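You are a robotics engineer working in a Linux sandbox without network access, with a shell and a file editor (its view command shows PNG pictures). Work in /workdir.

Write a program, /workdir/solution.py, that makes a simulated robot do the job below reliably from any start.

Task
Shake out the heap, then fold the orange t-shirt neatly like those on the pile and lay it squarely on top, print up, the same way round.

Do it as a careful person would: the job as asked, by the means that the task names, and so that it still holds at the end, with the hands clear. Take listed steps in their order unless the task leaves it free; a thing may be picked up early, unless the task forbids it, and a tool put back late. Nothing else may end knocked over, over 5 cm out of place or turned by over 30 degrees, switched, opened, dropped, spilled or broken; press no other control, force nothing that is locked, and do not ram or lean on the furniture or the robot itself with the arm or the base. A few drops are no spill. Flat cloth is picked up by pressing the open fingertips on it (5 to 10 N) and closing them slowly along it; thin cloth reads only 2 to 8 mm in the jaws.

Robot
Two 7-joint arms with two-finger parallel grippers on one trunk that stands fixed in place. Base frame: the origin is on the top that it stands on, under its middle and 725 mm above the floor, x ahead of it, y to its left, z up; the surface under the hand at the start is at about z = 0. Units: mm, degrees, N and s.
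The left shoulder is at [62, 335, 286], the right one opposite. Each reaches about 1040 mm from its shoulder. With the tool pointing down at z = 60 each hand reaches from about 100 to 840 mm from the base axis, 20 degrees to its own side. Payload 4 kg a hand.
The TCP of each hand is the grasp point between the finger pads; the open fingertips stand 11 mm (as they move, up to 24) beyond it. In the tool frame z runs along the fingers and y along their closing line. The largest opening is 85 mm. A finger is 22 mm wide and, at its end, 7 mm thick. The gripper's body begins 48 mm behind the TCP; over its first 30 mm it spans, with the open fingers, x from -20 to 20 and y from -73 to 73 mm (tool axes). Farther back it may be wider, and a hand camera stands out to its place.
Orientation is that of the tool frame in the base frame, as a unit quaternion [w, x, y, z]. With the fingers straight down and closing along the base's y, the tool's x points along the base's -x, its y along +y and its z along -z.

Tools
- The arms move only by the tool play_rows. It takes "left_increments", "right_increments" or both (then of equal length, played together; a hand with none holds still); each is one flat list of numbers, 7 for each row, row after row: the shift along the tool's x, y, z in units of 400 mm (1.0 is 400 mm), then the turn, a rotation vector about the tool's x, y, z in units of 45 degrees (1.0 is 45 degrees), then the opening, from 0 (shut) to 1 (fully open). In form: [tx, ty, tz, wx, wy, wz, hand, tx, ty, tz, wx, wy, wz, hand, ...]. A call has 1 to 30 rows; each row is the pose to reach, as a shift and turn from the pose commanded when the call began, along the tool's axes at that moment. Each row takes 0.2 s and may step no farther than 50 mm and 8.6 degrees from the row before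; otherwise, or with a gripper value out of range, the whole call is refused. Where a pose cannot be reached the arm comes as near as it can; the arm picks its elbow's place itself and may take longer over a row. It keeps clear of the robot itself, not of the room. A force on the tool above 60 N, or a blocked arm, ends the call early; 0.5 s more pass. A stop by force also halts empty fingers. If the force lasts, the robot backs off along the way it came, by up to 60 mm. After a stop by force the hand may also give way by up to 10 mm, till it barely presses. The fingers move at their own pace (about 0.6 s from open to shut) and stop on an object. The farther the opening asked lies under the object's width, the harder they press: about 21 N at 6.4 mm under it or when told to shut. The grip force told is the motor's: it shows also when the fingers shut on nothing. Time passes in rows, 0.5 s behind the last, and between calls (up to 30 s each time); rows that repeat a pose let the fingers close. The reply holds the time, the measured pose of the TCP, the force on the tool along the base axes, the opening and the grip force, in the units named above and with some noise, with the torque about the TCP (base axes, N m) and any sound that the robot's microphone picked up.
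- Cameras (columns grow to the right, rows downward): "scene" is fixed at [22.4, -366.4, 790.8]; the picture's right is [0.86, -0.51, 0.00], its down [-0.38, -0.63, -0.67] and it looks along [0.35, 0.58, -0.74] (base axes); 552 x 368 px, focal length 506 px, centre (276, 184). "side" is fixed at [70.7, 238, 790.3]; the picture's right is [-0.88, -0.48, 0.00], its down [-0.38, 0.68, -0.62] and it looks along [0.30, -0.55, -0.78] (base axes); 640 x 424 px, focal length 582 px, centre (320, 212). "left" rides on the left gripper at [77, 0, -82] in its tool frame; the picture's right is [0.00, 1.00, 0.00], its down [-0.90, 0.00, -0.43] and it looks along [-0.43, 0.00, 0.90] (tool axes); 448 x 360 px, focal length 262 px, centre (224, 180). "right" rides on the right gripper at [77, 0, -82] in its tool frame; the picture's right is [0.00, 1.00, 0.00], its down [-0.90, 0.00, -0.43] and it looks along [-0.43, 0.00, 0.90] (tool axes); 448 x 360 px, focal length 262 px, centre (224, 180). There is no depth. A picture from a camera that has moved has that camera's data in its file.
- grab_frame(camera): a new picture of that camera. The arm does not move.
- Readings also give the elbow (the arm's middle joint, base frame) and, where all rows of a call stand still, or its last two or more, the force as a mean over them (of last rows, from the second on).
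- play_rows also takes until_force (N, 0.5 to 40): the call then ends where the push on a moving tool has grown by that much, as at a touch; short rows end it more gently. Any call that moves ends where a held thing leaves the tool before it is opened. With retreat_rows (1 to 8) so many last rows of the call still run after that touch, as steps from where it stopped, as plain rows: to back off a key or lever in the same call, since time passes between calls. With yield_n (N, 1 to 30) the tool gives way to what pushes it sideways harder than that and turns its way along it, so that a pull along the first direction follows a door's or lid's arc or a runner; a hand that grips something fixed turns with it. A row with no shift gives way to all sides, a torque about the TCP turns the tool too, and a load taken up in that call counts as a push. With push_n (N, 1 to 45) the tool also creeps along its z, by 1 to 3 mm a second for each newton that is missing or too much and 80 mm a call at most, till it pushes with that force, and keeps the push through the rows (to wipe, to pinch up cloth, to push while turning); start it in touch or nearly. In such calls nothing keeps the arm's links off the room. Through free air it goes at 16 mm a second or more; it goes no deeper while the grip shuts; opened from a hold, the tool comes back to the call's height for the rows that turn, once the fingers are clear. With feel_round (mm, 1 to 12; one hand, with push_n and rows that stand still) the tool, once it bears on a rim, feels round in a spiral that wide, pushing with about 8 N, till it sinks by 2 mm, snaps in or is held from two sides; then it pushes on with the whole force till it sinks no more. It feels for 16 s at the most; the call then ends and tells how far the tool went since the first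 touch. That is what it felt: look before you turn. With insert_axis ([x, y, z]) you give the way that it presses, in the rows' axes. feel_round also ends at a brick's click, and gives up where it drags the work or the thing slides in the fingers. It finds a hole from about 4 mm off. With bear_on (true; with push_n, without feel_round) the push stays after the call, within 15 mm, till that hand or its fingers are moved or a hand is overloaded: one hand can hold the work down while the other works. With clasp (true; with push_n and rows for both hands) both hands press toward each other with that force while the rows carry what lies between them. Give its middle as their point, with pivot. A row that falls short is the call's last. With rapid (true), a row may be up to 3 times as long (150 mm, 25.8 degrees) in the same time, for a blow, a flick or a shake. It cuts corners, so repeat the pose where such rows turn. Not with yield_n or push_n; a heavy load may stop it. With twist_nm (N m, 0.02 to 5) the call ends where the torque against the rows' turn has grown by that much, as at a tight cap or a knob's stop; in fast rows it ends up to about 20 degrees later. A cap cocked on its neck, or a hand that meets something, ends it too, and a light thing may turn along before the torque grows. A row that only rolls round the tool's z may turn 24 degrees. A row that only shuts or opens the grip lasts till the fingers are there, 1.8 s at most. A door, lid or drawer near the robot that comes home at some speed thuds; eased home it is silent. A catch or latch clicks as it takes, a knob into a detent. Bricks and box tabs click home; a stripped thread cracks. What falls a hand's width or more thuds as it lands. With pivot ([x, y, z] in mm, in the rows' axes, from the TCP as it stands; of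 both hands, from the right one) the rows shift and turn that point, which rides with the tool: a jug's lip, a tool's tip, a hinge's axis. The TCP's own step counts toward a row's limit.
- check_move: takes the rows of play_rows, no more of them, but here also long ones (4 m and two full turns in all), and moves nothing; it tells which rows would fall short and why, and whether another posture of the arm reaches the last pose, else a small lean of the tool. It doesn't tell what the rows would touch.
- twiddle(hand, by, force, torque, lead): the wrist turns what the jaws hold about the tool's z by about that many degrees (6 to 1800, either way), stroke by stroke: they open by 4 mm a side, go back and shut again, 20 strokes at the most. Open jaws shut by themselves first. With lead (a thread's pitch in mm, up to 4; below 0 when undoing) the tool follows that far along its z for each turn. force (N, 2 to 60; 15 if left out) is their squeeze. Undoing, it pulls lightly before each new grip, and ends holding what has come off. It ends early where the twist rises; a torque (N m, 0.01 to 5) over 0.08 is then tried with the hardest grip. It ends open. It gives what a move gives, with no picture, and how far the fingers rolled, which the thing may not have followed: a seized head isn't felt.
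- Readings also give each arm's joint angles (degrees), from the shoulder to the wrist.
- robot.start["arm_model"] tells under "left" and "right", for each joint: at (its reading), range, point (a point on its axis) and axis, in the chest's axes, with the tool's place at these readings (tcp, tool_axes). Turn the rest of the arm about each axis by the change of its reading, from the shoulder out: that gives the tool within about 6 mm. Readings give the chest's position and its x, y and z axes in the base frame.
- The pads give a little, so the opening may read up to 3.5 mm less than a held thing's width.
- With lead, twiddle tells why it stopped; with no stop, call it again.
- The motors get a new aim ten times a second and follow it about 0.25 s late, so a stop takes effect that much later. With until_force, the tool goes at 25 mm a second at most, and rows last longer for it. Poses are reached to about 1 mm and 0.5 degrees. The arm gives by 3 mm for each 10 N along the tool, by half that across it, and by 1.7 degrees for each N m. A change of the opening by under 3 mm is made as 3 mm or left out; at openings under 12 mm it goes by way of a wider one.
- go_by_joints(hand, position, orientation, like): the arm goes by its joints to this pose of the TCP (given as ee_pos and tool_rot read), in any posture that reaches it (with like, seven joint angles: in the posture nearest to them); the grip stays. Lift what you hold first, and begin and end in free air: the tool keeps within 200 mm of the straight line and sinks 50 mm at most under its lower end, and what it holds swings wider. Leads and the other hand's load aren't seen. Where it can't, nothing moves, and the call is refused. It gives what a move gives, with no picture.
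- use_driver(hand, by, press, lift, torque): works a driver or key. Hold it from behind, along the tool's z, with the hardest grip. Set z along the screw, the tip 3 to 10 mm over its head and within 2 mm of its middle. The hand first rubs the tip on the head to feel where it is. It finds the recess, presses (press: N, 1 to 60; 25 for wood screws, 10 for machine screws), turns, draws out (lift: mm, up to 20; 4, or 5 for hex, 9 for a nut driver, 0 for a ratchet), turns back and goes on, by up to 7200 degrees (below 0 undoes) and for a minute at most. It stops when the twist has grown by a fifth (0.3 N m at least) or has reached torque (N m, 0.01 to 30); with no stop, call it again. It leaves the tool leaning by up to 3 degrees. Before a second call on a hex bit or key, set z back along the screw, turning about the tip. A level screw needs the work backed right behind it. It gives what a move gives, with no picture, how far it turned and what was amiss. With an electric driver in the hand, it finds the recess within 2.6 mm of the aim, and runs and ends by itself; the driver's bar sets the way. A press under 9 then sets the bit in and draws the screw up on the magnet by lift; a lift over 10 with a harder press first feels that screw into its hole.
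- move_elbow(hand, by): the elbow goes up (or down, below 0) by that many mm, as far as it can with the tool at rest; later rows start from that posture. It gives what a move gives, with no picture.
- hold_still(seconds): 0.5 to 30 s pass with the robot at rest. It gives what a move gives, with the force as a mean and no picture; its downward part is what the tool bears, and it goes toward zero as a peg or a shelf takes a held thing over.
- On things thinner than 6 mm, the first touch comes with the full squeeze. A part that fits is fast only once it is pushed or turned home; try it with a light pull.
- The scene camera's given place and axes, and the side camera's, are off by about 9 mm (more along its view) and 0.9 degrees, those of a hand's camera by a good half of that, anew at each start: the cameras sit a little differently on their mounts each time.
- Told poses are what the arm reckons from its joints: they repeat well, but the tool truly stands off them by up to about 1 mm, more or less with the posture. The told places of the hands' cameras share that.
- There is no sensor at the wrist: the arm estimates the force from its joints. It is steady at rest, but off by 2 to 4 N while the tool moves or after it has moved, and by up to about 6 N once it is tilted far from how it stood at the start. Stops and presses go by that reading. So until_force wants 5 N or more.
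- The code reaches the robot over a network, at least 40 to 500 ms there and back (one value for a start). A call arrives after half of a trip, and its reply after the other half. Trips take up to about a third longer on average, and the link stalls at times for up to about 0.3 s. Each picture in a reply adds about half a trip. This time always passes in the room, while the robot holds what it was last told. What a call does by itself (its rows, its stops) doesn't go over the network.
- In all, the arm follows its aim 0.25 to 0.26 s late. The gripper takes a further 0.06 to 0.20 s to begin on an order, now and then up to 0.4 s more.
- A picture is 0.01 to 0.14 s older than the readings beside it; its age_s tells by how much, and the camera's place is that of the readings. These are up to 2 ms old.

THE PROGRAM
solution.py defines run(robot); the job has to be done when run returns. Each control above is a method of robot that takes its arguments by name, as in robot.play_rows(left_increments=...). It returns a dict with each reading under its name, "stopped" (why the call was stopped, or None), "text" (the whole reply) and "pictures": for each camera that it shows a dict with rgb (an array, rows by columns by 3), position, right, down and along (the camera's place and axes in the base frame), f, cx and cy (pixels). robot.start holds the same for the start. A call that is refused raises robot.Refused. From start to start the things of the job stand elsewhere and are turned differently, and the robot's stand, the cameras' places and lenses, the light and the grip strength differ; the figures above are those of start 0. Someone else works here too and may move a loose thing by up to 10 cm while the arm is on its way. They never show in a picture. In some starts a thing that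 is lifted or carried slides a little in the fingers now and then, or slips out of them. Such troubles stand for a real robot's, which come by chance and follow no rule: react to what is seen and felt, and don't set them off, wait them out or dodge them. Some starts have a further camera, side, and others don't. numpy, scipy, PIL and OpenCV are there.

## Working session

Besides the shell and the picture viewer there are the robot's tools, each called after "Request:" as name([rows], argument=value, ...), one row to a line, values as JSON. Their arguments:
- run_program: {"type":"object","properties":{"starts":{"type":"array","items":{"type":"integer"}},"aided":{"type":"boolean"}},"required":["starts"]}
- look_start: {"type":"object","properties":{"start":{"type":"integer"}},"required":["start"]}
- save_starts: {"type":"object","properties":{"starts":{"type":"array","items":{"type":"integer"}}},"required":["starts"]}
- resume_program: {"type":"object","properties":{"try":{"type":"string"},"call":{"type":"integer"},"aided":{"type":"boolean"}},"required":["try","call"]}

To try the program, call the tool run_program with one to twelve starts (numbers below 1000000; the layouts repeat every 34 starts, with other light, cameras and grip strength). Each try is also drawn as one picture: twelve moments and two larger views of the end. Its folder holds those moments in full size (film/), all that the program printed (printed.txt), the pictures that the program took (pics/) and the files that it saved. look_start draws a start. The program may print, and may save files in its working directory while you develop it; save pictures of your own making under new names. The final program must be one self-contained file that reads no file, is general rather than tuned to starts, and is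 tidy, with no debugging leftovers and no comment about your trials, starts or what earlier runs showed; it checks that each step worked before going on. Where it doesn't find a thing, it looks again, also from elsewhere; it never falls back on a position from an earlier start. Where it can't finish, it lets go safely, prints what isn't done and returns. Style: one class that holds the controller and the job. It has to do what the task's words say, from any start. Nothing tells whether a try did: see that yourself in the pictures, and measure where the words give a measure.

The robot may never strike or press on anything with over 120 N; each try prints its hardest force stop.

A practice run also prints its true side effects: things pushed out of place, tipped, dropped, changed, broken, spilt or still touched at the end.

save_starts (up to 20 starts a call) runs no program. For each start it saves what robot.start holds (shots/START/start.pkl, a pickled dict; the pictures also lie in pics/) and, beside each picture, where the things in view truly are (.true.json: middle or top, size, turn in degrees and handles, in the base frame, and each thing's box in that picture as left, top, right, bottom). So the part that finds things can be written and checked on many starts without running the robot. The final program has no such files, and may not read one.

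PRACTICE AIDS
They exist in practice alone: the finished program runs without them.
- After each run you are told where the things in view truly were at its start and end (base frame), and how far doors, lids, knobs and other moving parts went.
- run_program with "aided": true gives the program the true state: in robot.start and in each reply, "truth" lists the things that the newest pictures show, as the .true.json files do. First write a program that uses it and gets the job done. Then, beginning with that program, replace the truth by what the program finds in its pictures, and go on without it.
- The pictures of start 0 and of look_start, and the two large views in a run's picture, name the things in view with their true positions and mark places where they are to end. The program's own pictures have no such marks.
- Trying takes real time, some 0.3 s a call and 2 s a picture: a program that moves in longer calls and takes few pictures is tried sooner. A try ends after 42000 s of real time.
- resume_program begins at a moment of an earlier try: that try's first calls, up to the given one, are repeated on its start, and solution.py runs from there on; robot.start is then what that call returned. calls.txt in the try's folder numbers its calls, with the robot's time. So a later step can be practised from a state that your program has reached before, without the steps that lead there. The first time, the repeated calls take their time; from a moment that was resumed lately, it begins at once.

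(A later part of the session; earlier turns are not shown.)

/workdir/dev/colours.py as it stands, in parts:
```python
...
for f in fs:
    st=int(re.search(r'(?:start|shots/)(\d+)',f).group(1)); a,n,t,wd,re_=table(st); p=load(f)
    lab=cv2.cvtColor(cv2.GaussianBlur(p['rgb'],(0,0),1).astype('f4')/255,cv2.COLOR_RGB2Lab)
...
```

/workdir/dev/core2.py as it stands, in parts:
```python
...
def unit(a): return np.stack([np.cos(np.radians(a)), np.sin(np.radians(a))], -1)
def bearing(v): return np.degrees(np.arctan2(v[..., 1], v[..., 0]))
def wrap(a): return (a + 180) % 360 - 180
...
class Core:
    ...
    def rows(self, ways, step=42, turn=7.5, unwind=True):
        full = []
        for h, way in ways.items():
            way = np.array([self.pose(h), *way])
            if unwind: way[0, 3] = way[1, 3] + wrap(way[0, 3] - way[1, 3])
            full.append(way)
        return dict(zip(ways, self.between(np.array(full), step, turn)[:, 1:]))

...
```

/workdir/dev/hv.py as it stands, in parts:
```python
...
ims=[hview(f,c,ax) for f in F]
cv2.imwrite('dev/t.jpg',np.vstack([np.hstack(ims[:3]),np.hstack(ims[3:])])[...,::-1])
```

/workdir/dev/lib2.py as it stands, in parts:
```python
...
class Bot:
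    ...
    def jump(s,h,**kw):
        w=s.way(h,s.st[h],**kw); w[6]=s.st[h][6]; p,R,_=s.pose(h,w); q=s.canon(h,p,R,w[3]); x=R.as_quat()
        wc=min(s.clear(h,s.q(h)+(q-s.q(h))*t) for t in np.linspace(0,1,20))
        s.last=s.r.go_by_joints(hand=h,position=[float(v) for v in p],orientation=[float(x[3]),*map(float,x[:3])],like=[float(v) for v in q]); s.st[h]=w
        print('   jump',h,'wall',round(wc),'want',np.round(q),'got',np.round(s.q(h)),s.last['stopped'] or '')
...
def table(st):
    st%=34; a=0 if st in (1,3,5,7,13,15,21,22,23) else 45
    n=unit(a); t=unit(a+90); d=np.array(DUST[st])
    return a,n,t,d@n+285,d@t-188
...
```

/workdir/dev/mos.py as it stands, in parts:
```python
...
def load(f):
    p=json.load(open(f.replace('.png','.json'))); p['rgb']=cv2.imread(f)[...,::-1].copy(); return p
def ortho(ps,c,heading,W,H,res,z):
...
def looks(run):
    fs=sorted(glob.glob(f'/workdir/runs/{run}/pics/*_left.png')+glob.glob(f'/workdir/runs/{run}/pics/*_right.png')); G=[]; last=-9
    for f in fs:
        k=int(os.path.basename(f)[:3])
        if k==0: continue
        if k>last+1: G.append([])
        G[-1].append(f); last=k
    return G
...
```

```bash
cd /workdir; python3 - <<'E'
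import json,glob
for f in glob.glob('shots/4/pics/*.true.json'):
    print(f); 
    for t in json.load(open(f))['things']: print('  ',t)
E
tail -5 runs/007_start85/calls.txt | cut -c1-300; ls runs/007_start85 runs/007_start85/film
```

```text
shots/4/pics/000_side.true.json
   {'name': 'orange t-shirt', 'centre': [469.0, -149.0, 32.0], 'corners': [[360.0, -180.0, 4.0], [584.0, -203.0, 8.0], [572.0, -114.0, 2.0], [349.0, -124.0, 3.0]], 'top_z': 111.0, 'own_corners': [[414.0, -206.0, 1.0], [461.0, -151.0, 1.0], [572.0, -188.0, 1.0], [376.0, -130.0, 1.0]], 'lies_open': 0.2, 'neck': [546.0, -108.0, 5.0], 'box': [289, 276, 425, 419]}
   {'name': 'folded orange t-shirt', 'centre': [458.0, -536.0, 37.0], 'size': [189.0, 229.0, 21.0], 'yaw': -75.0, 'tilt': 0, 'foot_top_z': [27.0, 48.0], 'box': [565, 395, 640, 424]}
   {'name': 'folded orange t-shirt', 'centre': [462.0, -528.0, 16.0], 'size': [189.0, 229.0, 21.0], 'yaw': -78.0, 'tilt': 0, 'foot_top_z': [6.0, 27.0], 'box': [558, 397, 591, 424]}
   {'name': 'shirt board', 'centre': [462.0, -530.0, 3.0], 'size': [220.0, 270.0, 6.0], 'yaw': -76.0, 'tilt': 0, 'foot_top_z': [0.0, 6.0], 'box': [539, 373, 640, 424]}
shots/4/pics/000_scene.true.json
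   {'name': 'orange t-shirt', 'centre': [469.0, -149.0, 32.0], 'corners': [[360.0, -180.0, 4.0], [584.0, -203.0, 8.0], [572.0, -114.0, 2.0], [349.0, -124.0, 3.0]], 'top_z': 111.0, 'own_corners': [[414.0, -206.0, 1.0], [461.0, -151.0, 1.0], [572.0, -188.0, 1.0], [376.0, -130.0, 1.0]], 'lies_open': 0.2, 'neck': [546.0, -108.0, 5.0], 'box': [194, 243, 312, 368]}
   {'name': 'folded orange t-shirt', 'centre': [458.0, -536.0, 37.0], 'size': [189.0, 229.0, 21.0], 'yaw': -75.0, 'tilt': 0, 'foot_top_z': [27.0, 48.0], 'box': [0, 327, 44, 368]}
   {'name': 'folded orange t-shirt', 'centre': [462.0, -528.0, 16.0], 'size': [189.0, 229.0, 21.0], 'yaw': -78.0, 'tilt': 0, 'foot_top_z': [6.0, 27.0], 'box': [16, 333, 51, 368]}
   {'name': 'shirt board', 'centre': [462.0, -530.0, 3.0], 'size': [220.0, 270.0, 6.0], 'yaw': -76.0, 'tilt': 0, 'foot_top_z': [0.0, 6.0], 'box': [6, 311, 71, 368]}
shots/4/pics/000_right.true.json
   {'name': 'orange t-shirt', 'centre': [469.0, -149.0, 32.0], 'corners': [[360.0, -180.0, 4.0], [584.0, -203.0, 8.0], [572.0, -114.0, 2.0], [349.0, -124.0, 3.0]], 'top_z': 111.0, 'own_corners': [[414.0, -206.0, 1.0], [461.0, -151.0, 1.0], [572.0, -188.0, 1.0], [376.0, -130.0, 1.0]], 'lies_open': 0.2, 'neck': [546.0, -108.0, 5.0], 'box': [255, 105, 364, 234]}
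   {'name': 'folded orange t-shirt', 'centre': [458.0, -536.0, 37.0], 'size': [189.0, 229.0, 21.0], 'yaw': -75.0, 'tilt': 0, 'foot_top_z': [27.0, 48.0], 'box': [0, 101, 146, 235]}
   {'name': 'folded orange t-shirt', 'centre': [462.0, -528.0, 16.0], 'size': [189.0, 229.0, 21.0], 'yaw': -78.0, 'tilt': 0, 'foot_top_z': [6.0, 27.0], 'box': [93, 103, 152, 221]}
   {'name': 'shirt board', 'centre': [462.0, -530.0, 3.0], 'size': [220.0, 270.0, 6.0], 'yaw': -76.0, 'tilt': 0, 'foot_top_z': [0.0, 6.0], 'box': [0, 76, 173, 243]}
shots/4/pics/000_left.true.json
   {'name': 'orange t-shirt', 'centre': [469.0, -149.0, 32.0], 'corners': [[360.0, -180.0, 4.0], [584.0, -203.0, 8.0], [572.0, -114.0, 2.0], [349.0, -124.0, 3.0]], 'top_z': 111.0, 'own_corners': [[414.0, -206.0, 1.0], [461.0, -151.0, 1.0], [572.0, -188.0, 1.0], [376.0, -130.0, 1.0]], 'lies_open': 0.2, 'neck': [546.0, -108.0, 5.0], 'box': [0, 0, 113, 151]}
   {'name': 'folded orange t-shirt', 'centre': [458.0, -536.0, 37.0], 'size': [189.0, 229.0, 21.0], 'yaw': -75.0, 'tilt': 0, 'foot_top_z': [27.0, 48.0]}
   {'name': 'folded orange t-shirt', 'centre': [462.0, -528.0, 16.0], 'size': [189.0, 229.0, 21.0], 'yaw': -78.0, 'tilt': 0, 'foot_top_z': [6.0, 27.0]}
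   {'name': 'shirt board', 'centre': [462.0, -530.0, 3.0], 'size': [220.0, 270.0, 6.0], 'yaw': -76.0, 'tilt': 0, 'foot_top_z': [0.0, 6.0]}
68 163.9 s play_rows
69 165.4 s play_rows
70 170.7 s play_rows
71 170.8 s grab_frame
72 170.9 s grab_frame
runs/007_start85:
calls.txt
film
film.png
pics
printed.txt
solution.py

runs/007_start85/film:
00_0s.png
01_25s.png
02_39s.png
03_60s.png
04_73s.png
05_92s.png
06_101s.png
07_115s.png
08_130s.png
09_145s.png
10_159s.png
11_171s.png
```

```bash
cd /workdir; python3 - <<'E'
import sys; sys.path.insert(0,'dev')
from mos import *
import glob
ims=[]
for run,c,hd in (('007_start85',(451,-524),68),('007_start72',(458,-536),15),('007_start6',(550,-541),44),('007_start51',(451,-524),68),('007_start119',(451,-524),68),('007_start4',(458,-536),15)):
    G=looks(run); im=ortho([load(f) for f in G[-1]],c,hd,440,440,1.2,55); cv2.putText(im,run,(3,14),0,.45,(0,255,255),1); ims.append(im)
for st,c,hd in ((4,(458,-536),15),(8,(381,-508),57),(9,(325,-566),24),(12,(453,-484),58)):
    im=ortho([load(f'shots/{st}/pics/000_right.png')],c,hd,440,440,1.2,48); ims.append(im)
cv2.imwrite('dev/t.jpg',np.vstack([np.hstack(ims[:5]),np.hstack(ims[5:])])[...,::-1])
E
```

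```text
(no output)
```

View /workdir/dev/t.jpg

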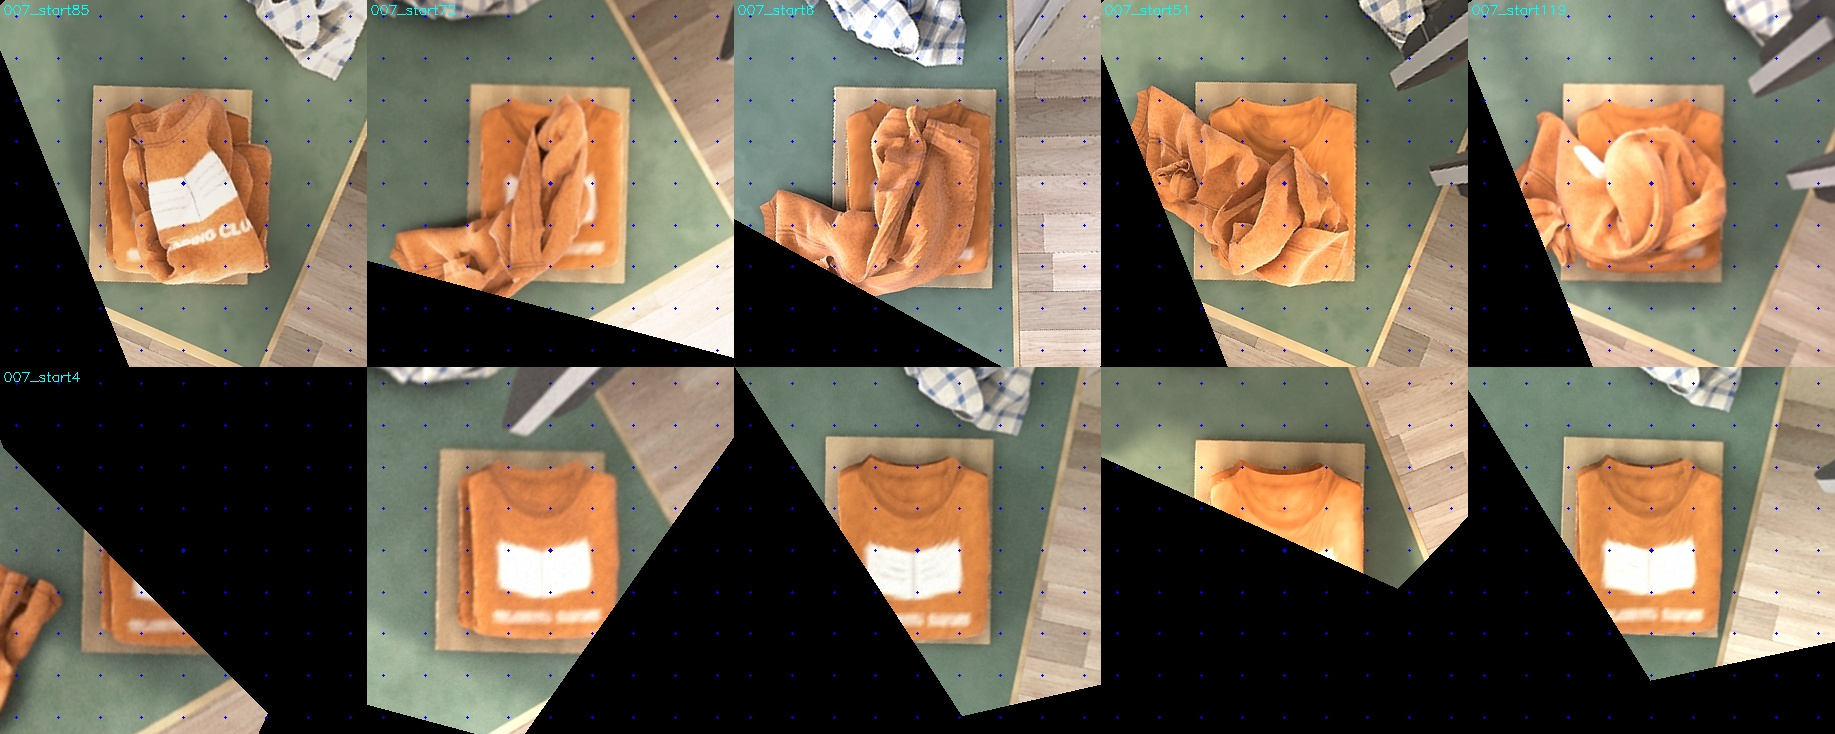

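```bash
cd /workdir; python3 - <<'E'
import sys; sys.path.insert(0,'dev')
from mos import *
ims=[]
c=np.array([385,-90])+110*np.array([-.707,-.707])
for run,k in (('007_start85',1),('007_start72',1),('007_start6',1),('007_start51',1),('007_start119',1),('007_start51',2)):
    G=looks(run); im=ortho([load(f) for f in G[k]],c,225,500,280,0.8,8); cv2.putText(im,run,(3,14),0,.45,(0,255,255),1); ims.append(im)
top=np.vstack([np.hstack(ims[:3]),np.hstack(ims[3:])])[...,::-1]
raw=np.hstack([cv2.imread(f) for f in ('runs/007_start85/pics/032_left.png','runs/007_start85/pics/033_right.png','runs/007_start85/pics/061_left.png','runs/007_start85/pics/062_right.png')])
raw=np.pad(raw,((0,0),(0,top.shape[1]-raw.shape[1]),(0,0)))
cv2.imwrite('dev/t.jpg',np.vstack([top,raw]))
E
for s in 85 72 6 51 119; do grep truth runs/007_start$s/printed.txt | sed -n 3p; done
```

```text
   truth {'own_corners': [[427.0, 179.0, 8.0], [644.0, -53.0, 8.0], [443.0, -276.0, 1.0], [230.0, -30.0, 12.0]], 'neck': [235.0, -223.0, 2.0], 'lies_open': 0.93, 'top_z': 32.0}
   truth {'own_corners': [[426.0, 181.0, 2.0], [632.0, -44.0, 10.0], [438.0, -263.0, 10.0], [236.0, -14.0, 9.0]], 'neck': [234.0, -215.0, 2.0], 'lies_open': 0.91, 'top_z': 34.0}
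   truth {'own_corners': [[429.0, 172.0, 2.0], [649.0, -52.0, 2.0], [471.0, -276.0, 8.0], [211.0, -29.0, 11.0]], 'neck': [255.0, -244.0, 3.0], 'lies_open': 0.93, 'top_z': 36.0}
   truth {'own_corners': [[426.0, 183.0, 3.0], [648.0, -50.0, 7.0], [436.0, -271.0, 6.0], [225.0, -20.0, 12.0]], 'neck': [235.0, -221.0, 2.0], 'lies_open': 0.93, 'top_z': 35.0}
   truth {'own_corners': [[432.0, 181.0, 9.0], [649.0, -51.0, 8.0], [452.0, -280.0, 7.0], [235.0, -28.0, 12.0]], 'neck': [233.0, -218.0, 2.0], 'lies_open': 0.92, 'top_z': 36.0}
```

View /workdir/dev/t.jpg

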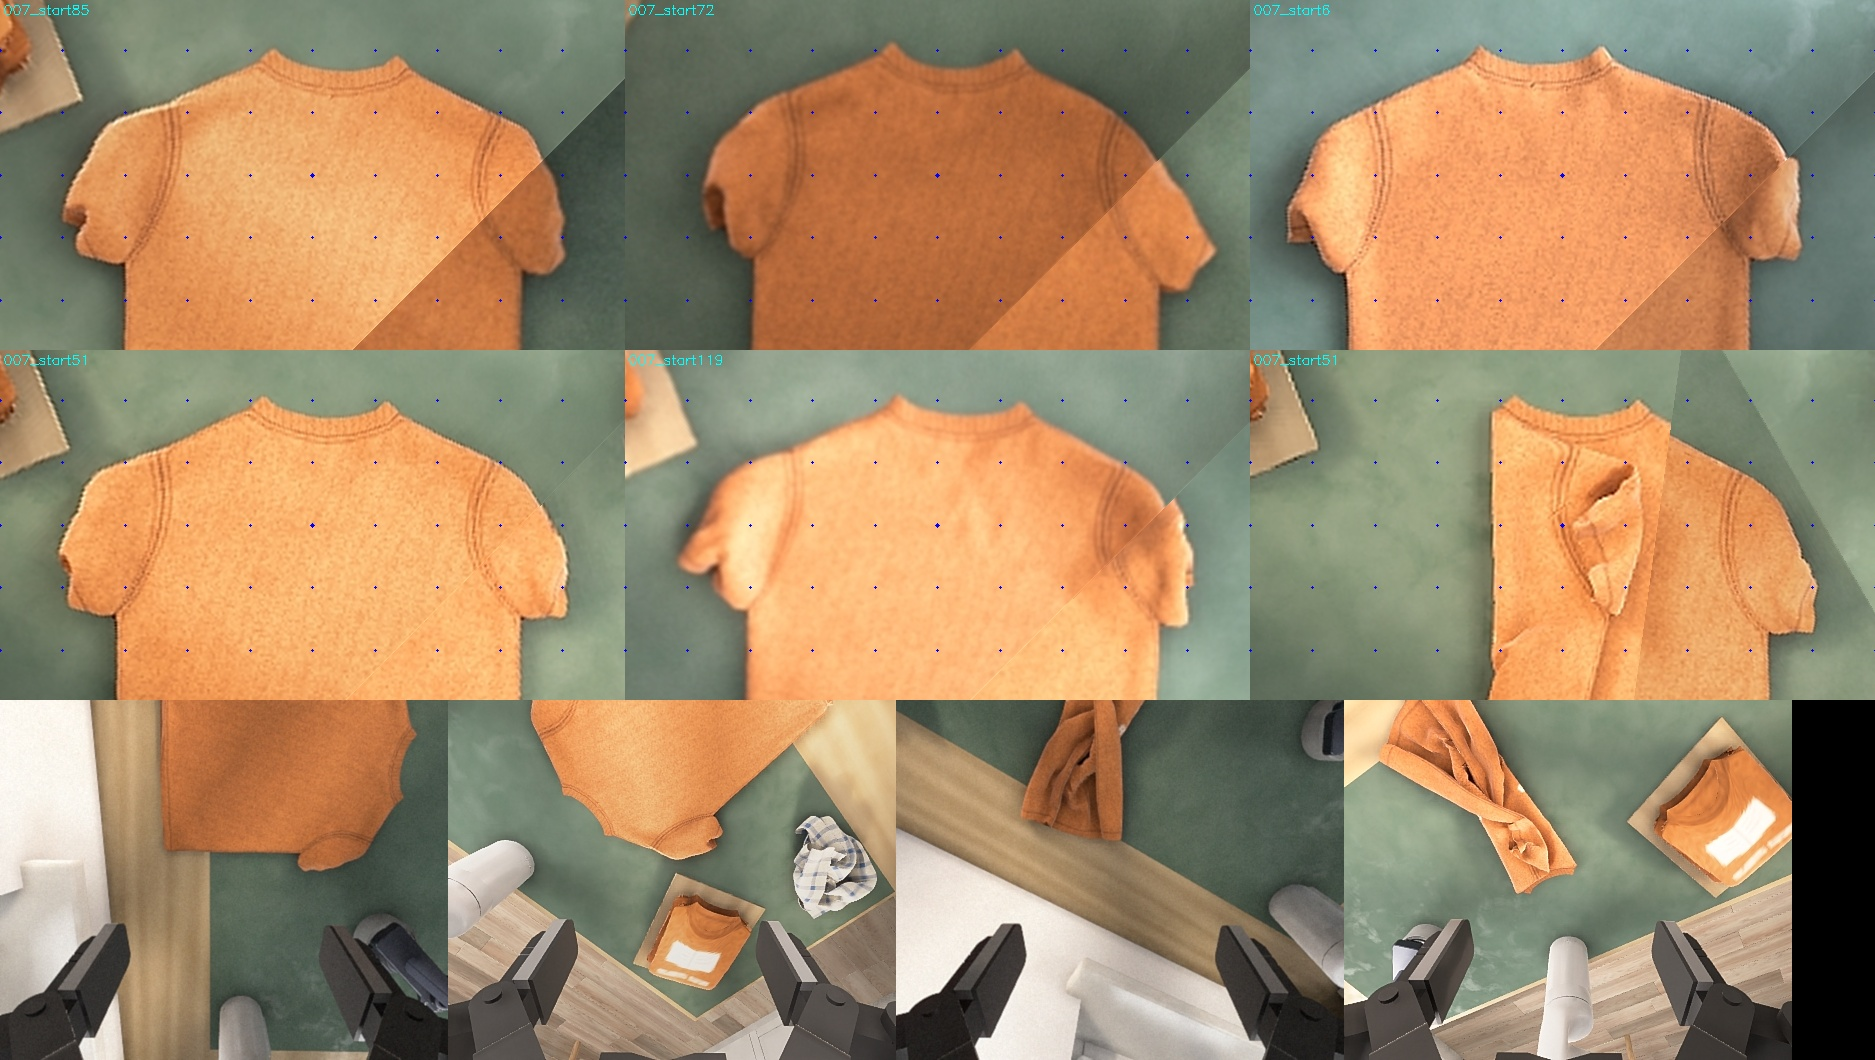

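```bash
cd /workdir; cat > dev/cls.py <<'E'
import sys,glob,cv2,numpy as np
sys.path.insert(0,'dev'); from mos import load
OTHER,MAT,WOOD,CLOTH=0,1,2,3
def classify(rgb):
    light,red,yellow=cv2.split(cv2.cvtColor(cv2.GaussianBlur(rgb.astype(np.float32)/255,(0,0),0.9),cv2.COLOR_RGB2Lab))
    return light,red,yellow
if __name__=='__main__':
    fs=sys.argv[1:]; rows=[]
    for f in fs:
        rgb=load(f)['rgb']; L,a,b=classify(rgb); ch=np.hypot(a,b); hue=np.degrees(np.arctan2(b,a))
        def cm(x,lo,hi): return cv2.applyColorMap(np.clip((x-lo)/(hi-lo)*255,0,255).astype('u1'),cv2.COLORMAP_JET)
        ims=[rgb[...,::-1],cm(a,-10,30),cm(ch/(L+16)*70,0,50),cm(hue,45,105)]
        rows.append(np.vstack([cv2.resize(i,(300,230)) for i in ims]))
    cv2.imwrite('dev/t.jpg',np.hstack(rows))
E
python3 dev/cls.py shots/23/pics/000_left.png shots/23/pics/000_scene.png shots/32/pics/000_scene.png shots/32/pics/000_right.png $(ls runs/007_start119/pics/*_right.png | sed -n 3p) runs/007_start85/pics/033_right.png
```

```text
(no output)
```

View /workdir/dev/t.jpg

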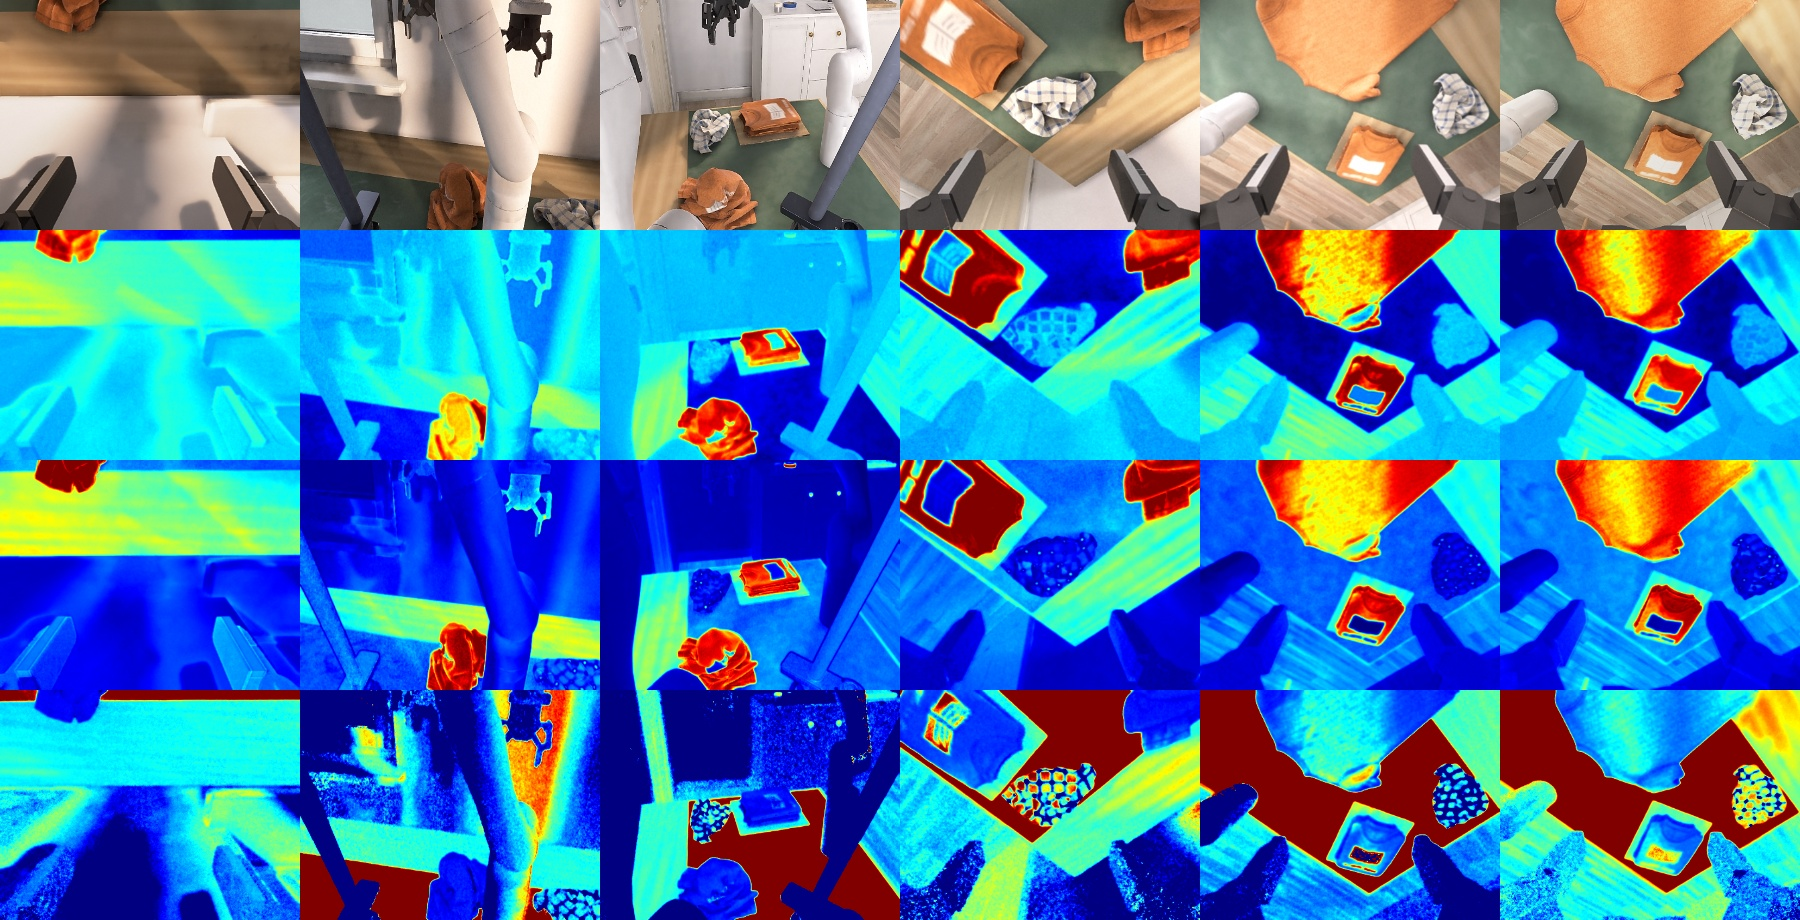

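```bash
cd /workdir; cat > dev/scat.py <<'E'
import sys,glob,cv2,re,numpy as np
sys.path.insert(0,'dev'); from mos import load,looks
from lib2 import table
from cls import classify
def floor(p,z=0):
    h,w=p['rgb'].shape[:2]; v,u=np.mgrid[:h,:w]+.5
    d=np.array(p['along'])+((u-p['cx'])/p['f'])[...,None]*p['right']+((v-p['cy'])/p['f'])[...,None]*p['down']
    t=(z-p['position'][2])/d[...,2]; return (p['position']+d*t[...,None])[...,:2],t>0,v
W=[];C=[];rng=np.random.default_rng(0)
for f in glob.glob('shots/*/pics/000_left.png')+glob.glob('runs/*/pics/000_left.png')+glob.glob('shots/*/pics/000_right.png'):
    st=int(re.search(r'(?:start|shots/)(\d+)',f).group(1)); a,n,t,wd,re_=table(st); p=load(f); P,ok,v=floor(p); d=wd-P@n
    L,A,B=classify(p['rgb']); m=ok&(d>20)&(d<120)&(v<205)&(P@t-re_>40)
    if m.sum()>500: X=np.dstack([L,A,B,p['rgb']])[m]; W.append(X[rng.integers(len(X),size=1500)])
for run in ('007_start85','007_start72','007_start6','007_start51','007_start119','007_start4','007_start38','007_start74','007_start17','007_start108','007_start106','007_start40'):
    for G in looks(run):
        for f in G:
            p=load(f); L,A,B=classify(p['rgb']); m=((A>11)&(B>20)).astype('u1'); cs,_=cv2.findContours(m,cv2.RETR_EXTERNAL,cv2.CHAIN_APPROX_NONE)
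            if not cs: continue
            m=np.zeros_like(m); cv2.drawContours(m,[max(cs,key=cv2.contourArea)],-1,1,-1); m=cv2.erode(m,np.ones((7,7)))>0; m&=B>16
            if m.sum()>500: X=np.dstack([L,A,B,p['rgb']])[m]; C.append(X[rng.integers(len(X),size=1500)])
W=np.concatenate(W);C=np.concatenate(C); np.savez('dev/wc.npz',W=W,C=C)
def plot(fx,fy,xr,yr):
    im=np.zeros((450,600,3),'u1')
    for X,ch in ((W,1),(C,2)):
        H=np.histogram2d(fy(X),fx(X),bins=(150,200),range=(yr,xr))[0][::-1]; im[...,ch]=cv2.resize((np.log1p(H)/np.log1p(H.max())*255).astype('u1'),(600,450),interpolation=0)
    for y in np.linspace(*yr,11): cv2.putText(im,f'{y:.2g}',(0,int(450-(y-yr[0])/(yr[1]-yr[0])*450)),0,.4,(255,255,255))
    for x in np.linspace(*xr,11): cv2.putText(im,f'{x:.0f}',(int((x-xr[0])/(xr[1]-xr[0])*600),445),0,.4,(255,255,255))
    return im
cv2.imwrite('dev/t.jpg',np.hstack([plot(lambda X:X[:,0],lambda X:X[:,1],(0,100),(-10,40)),plot(lambda X:X[:,0],lambda X:np.degrees(np.arctan2(X[:,2],X[:,1])),(0,100),(40,100)),plot(lambda X:X[:,0],lambda X:X[:,2],(0,100),(0,60))]))
E
python3 dev/scat.py
```

```text
(no output)
```

View /workdir/dev/t.jpg

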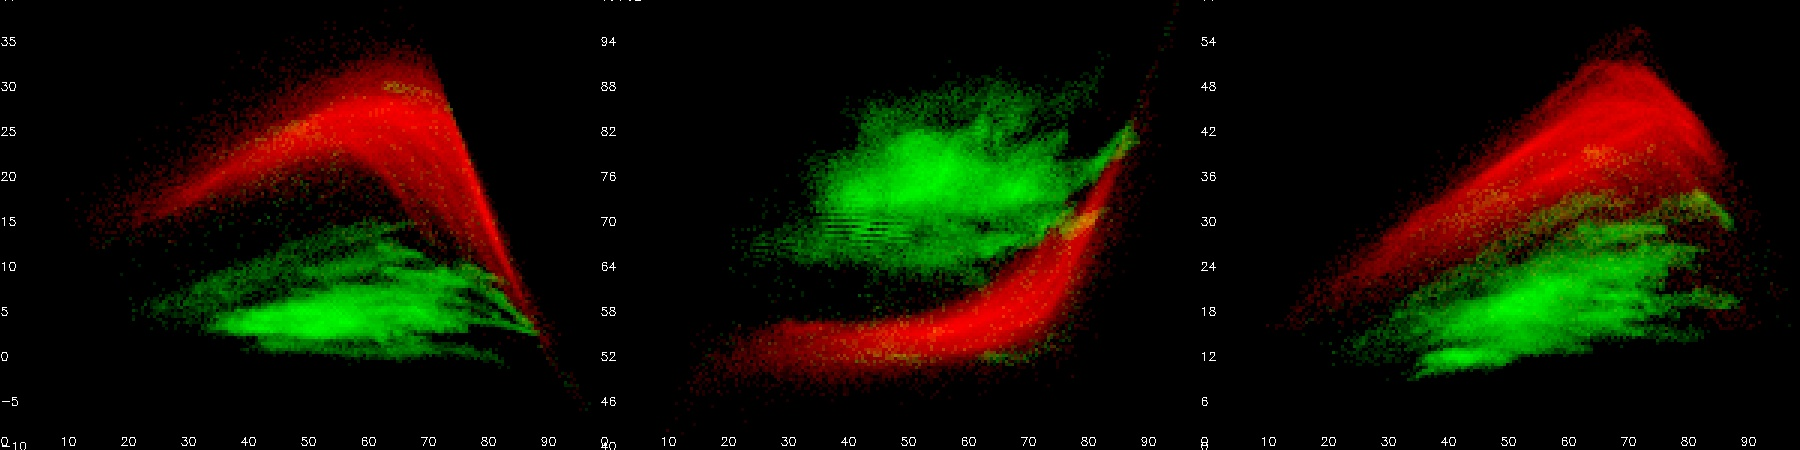

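```bash
cd /workdir; cat > dev/wall.py <<'E'
import sys,glob,re,time,cv2,numpy as np
sys.path.insert(0,'dev'); from mos import load
from lib2 import table
from core2 import unit,bearing,norm,left_of,wrap
UNSEEN,OTHER,MAT,WOOD,CLOTH,WHITE=range(6)
CELL=2.5
GRID=np.stack(np.meshgrid(np.arange(-350,950,CELL),np.arange(-950,650,CELL),indexing='ij'),-1)
def classify(picture):
    rgb=cv2.GaussianBlur(picture['rgb'].astype(np.float32)/255,(0,0),0.9)
    light,red,yellow=cv2.split(cv2.cvtColor(rgb,cv2.COLOR_RGB2Lab))
    warmth=np.hypot(red,yellow)/(light+16)
    kind=np.full(light.shape,OTHER,np.uint8)
    cloth=(red>np.interp(light,[20,40,60,70,78,85],[10.5,14.5,17.5,15.5,11.5,7]))&(yellow>red)
    mat=(red<-3)&(light>12)&(light<80)&(red<-0.3*yellow)
    wood=(warmth>0.15)&(yellow>8)&~cloth&~mat
    if wood.any(): wood&=warmth>0.65*np.percentile(warmth[wood],70)
    kind[wood]=WOOD; kind[mat]=MAT; kind[cloth]=CLOTH
    return kind
def pixel(picture,points):
    d=points-picture['position']; depth=np.maximum(d@picture['along'],1e-3)
    return d@picture['right']/depth*picture['f']+picture['cx']-.5,d@picture['down']/depth*picture['f']+picture['cy']-.5
def flatten(picture,z):
    u,v=pixel(picture,np.dstack([GRID,np.full(GRID.shape[:2],z)]))
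    return cv2.remap(classify(picture),u.astype(np.float32),v.astype(np.float32),cv2.INTER_NEAREST)
def find_wall(maps):
    points,facing=[],[]
    for kind in maps:
        wood,other=(cv2.blur((kind==k).astype(np.float32),(13,13)) for k in (WOOD,OTHER))
        edge=(wood>0.4)&(other>0.4)
        points.append(GRID[edge]); facing.append(np.stack(np.gradient(other-wood),-1)[edge])
    points,facing=np.concatenate(points),bearing(np.concatenate(facing))
    best=(0,)
    for angle in range(-90,91):
        on=points[np.abs(wrap(facing-angle))<20]; d=on@unit(angle)
        votes=np.convolve(np.bincount((d[d>150]//5).astype(int),minlength=3),[1,2,1],'same')
        if votes.max()>best[0]: best=(votes.max(),angle,on[np.abs(d-votes.argmax()*5-2.5)<12])
    votes,angle,on=best
    slope=np.polyfit(on@unit(angle+90),on@unit(angle),1)[0]; n=unit(angle-np.degrees(slope))
    return n,np.median(on@n),votes
if __name__=='__main__':
  ims=[]
  for d in [f'shots/{i}' for i in range(34)]+sorted(glob.glob('runs/00[67]*')):
    st=int(re.search(r'(?:start|shots/)(\d+)',d).group(1)); a,n,t,wd,re_=table(st)
    maps=[flatten(load(f'{d}/pics/000_{c}.png'),0) for c in ('left','right')]
    nn,w,v=find_wall(maps); c=n*wd+t*(-50@np.ones(1) if 0 else 0)
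    print(st,f'{bearing(nn)-a:.1f} {w-c@nn:.0f} {v}',end=' | ')
E
python3 dev/wall.py
```

```text
0 0.5 -3 791 | 1 0.6 -3 1702 | 2 0.3 -10 1062 | 3 0.3 -8 1997 | 4 -0.1 -3 1350 | 5 -0.7 -9 868 | 6 0.0 0 1191 | 7 -1.1 1 875 | 8 -0.6 -5 853 | 9 -0.0 -4 1076 | 10 0.1 -5 877 | 11 0.2 -3 1589 | 12 0.0 -2 1189 | 13 -1.0 -10 1334 | 14 0.5 -6 1243 | 15 1.2 -18 1072 | 16 -0.8 -1 979 | 17 0.1 -6 819 | 18 -0.5 -7 1194 | 19 0.3 -5 1195 | 20 -0.4 -7 965 | 21 1.8 -9 1053 | 22 0.2 -2 1900 | 23 0.3 -4 1749 | 24 -0.2 -11 1233 | 25 -0.6 -5 1124 | 26 0.0 -4 1666 | 27 -0.5 1 1230 | 28 -0.4 0 1186 | 29 0.2 -5 1028 | 30 -0.0 -9 1124 | 31 -0.2 -4 1157 | 32 0.1 -3 1058 | 33 -0.3 0 911 | 1 0.6 -3 1702 | 13 -1.0 -10 1334 | 15 1.2 -18 1072 | 17 0.1 -6 819 | 22 0.2 -2 1900 | 3 0.3 -8 1997 | 4 -0.1 -3 1350 | 6 0.0 0 1191 | 106 0.3 -7 1148 | 108 -0.6 -2 909 | 119 -1.3 9 786 | 17 0.1 -6 819 | 38 -0.5 1 1058 | 4 -0.1 -3 1350 | 40 0.5 -1 933 | 51 -0.2 -1 1608 | 6 0.0 0 1191 | 72 -0.2 -7 1172 | 74 -0.0 -12 1191 | 85 -0.9 4 1057 | 
```

```bash
cd /workdir; grep -h NOTE runs/*/printed.txt | cut -c1-260 | sed 's/[0-9.]\+/N/g' | sort | uniq -c | sort -rn | head; grep -A3 -h "\] up" runs/007_start{106,40,85,72,6}/printed.txt | cut -c1-200 | grep -v half; python3 - <<'E'
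import json,glob
S=set()
for f in glob.glob('shots/*/pics/*.true.json'):
    for t in json.load(open(f))['things']:
        if t['name'].startswith('folded'): S.add((tuple(t['size']),tuple(t['foot_top_z'])))
        if t['name'].startswith('orange'): S.add(('heap',t['top_z'],t['lies_open']))
print(S)
E
grep -h "\] shut" runs/007*/printed.txt | grep -o "w[0-9.]*" | tr '\n' ' '
```

```text
     10    NOTE ["stopped in row N (left hand): the force on the tool changed by as much as was asked; the commanded pose now lies on the row's line, as far along as the tool got"]
      5    NOTE ["stopped in row N (right hand): the force on the tool changed by as much as was asked; the commanded pose now lies on the row's line, as far along as the tool got"]
      3    NOTE ['right hand out of reach, approached as far as the arm can: row N (row N: joint N at its end (N is at the shoulder); short by N mm and N degrees)']
      3    NOTE ['left hand out of reach, approached as far as the arm can: row N (row N: the arm would meet the other arm; short by N mm and N degrees)']
      2    NOTE ['stopped in row N (left hand): the arm was blocked (hand on something outside); the commanded pose is now the measured one']
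      1    NOTE ['right hand out of reach, approached as far as the arm can: row N (row N: the arm would meet the other arm; short by N mm and N degrees)']
      1    NOTE ['left hand out of reach, approached as far as the arm can: row N (row N: the arm would meet the other arm; short by N mm and N degrees)', 'right hand out of reach, approached as far as the arm can: row N (row N: the arm would meet the other arm; 
      1    NOTE ['left hand out of reach, approached as far as the arm can: row N (row N: joint N at its end (N is at the shoulder); short by N mm and N degrees)', 'stopped in row N (left hand): the force on the tool passed its limit at N N (the readings are from
[  581s sim 33.6] up l:[281.2, 110.8, 440.6] F[-0.5, 1.6, -2.6] w3.6 r:[586.3, -190.9, 437.9] F[-2.6, 0.9, 0.7] w6.9 
   NOTE ["stopped in row 4 (left hand): the force on the tool changed by as much as was asked; the commanded pose now lies on the row's line, as far along as the tool got"]
[  649s sim 35.5] taut l:[269.0, 123.9, 439.8] F[-0.4, 2.7, -1.6] w3.6 r:[599.5, -204.8, 437.9] F[0.3, -0.3, 0.6] w0.0 stopped in row 4 (left hand): the force on the tool changed by as much as was ask
--
[  580s sim 29.6] up l:[282.2, 111.7, 439.7] F[0.6, 0.1, -0.1] w3.2 r:[587.8, -192.0, 437.7] F[-1.5, 1.3, -0.2] w6.0 
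   NOTE ["stopped in row 4 (left hand): the force on the tool changed by as much as was asked; the commanded pose now lies on the row's line, as far along as the tool got"]
[  651s sim 31.7] taut l:[266.5, 127.8, 439.2] F[0.0, 1.5, -1.0] w3.2 r:[601.7, -207.7, 437.9] F[-0.9, -1.8, 0.9] w0.0 stopped in row 4 (left hand): the force on the tool changed by as much as was ask
--
[  559s sim 28.8] up l:[282.8, 111.5, 439.8] F[0.1, 0.0, -1.3] w3.2 r:[587.3, -193.1, 436.7] F[0.2, 0.6, -2.0] w4.3 
   NOTE ["stopped in row 6 (left hand): the force on the tool changed by as much as was asked; the commanded pose now lies on the row's line, as far along as the tool got"]
[  655s sim 31.5] taut l:[254.7, 140.8, 439.4] F[3.5, -1.4, -1.1] w3.2 r:[614.8, -218.7, 438.9] F[-1.3, 2.2, -1.7] w4.3 stopped in row 6 (left hand): the force on the tool changed by as much as was as
--
[  428s sim 25.9] up l:[282.5, 111.2, 440.5] F[0.5, -2.8, -2.3] w3.1 r:[586.3, -191.3, 440.4] F[-0.5, 1.1, 1.3] w4.3 
   NOTE ["stopped in row 4 (right hand): the force on the tool changed by as much as was asked; the commanded pose now lies on the row's line, as far along as the tool got"]
[  511s sim 28.1] taut l:[268.9, 124.8, 439.8] F[2.2, -4.8, -1.9] w3.1 r:[599.5, -203.7, 440.0] F[-4.3, 2.8, 1.8] w4.3 stopped in row 4 (right hand): the force on the tool changed by as much as was as
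--
[  380s sim 27.0] up l:[284.2, 108.2, 442.6] F[0.3, -1.6, -2.5] w3.5 r:[585.7, -194.3, 437.6] F[-0.3, 5.2, -0.1] w4.3 
   NOTE ["stopped in row 3 (left hand): the force on the tool changed by as much as was asked; the commanded pose now lies on the row's line, as far along as the tool got"]
[  434s sim 28.4] taut l:[276.7, 116.9, 441.9] F[2.1, -1.8, -1.8] w3.1 r:[593.7, -200.0, 438.5] F[-2.6, 3.3, -0.1] w4.3 stopped in row 3 (left hand): the force on the tool changed by as much as was as
{('heap', 111.0, 0.2), ('heap', 111.0, 0.21), ((189.0, 229.0, 21.0), (6.0, 27.0)), ((189.0, 229.0, 21.0), (27.0, 48.0))}
w6.9 w7.3 w0.0 w5.0 w w w4.8 w4.8 w5.7 w3.9 w3.6 w6.3 w3.3 w6.3 w0.0 w0.0 w85.2 w4.5 w6.0 w6.5 w3.1 w1.9 w0.0 w2.9 w3.1 w4.8 w5.2 w4.8 w2.8 w2.8 w3.2 w3.5 w2.8 w5.2 w0.0 w4.5 w85.2 w45.2 w5.2 w4.3 w2.3 w3.2 w3.2 w6.0 w0.0 w5.3 w8.0 w0.0 w0.0 w0.0 w4.0 w5.0 w4.0 w4.3 w2.3 w3.6 w1.7 w4.0 w2.0 w85.1 w85.1 w1.7 w3.5 w4.3 w3.9 w3.9 w3.1 w6.2 w1.6 w4.3 w0.0 w0.0 w85.0 w4.7 w3.7 w4.3 w3.1 w3.7 w2.8 w4.7 w3.7 w7.1 w4.3 w1.6 w84.9 w4.3 w3.5 w7.5 w2.9 w84.7 w3.5 w3.5 w3.5 w6.1 w5.1 w4.3 w4.1 w3.2 w2.4 w3.5 w0.0 w3.2 w1.1 w2.7 w85.3 w9.7 
```

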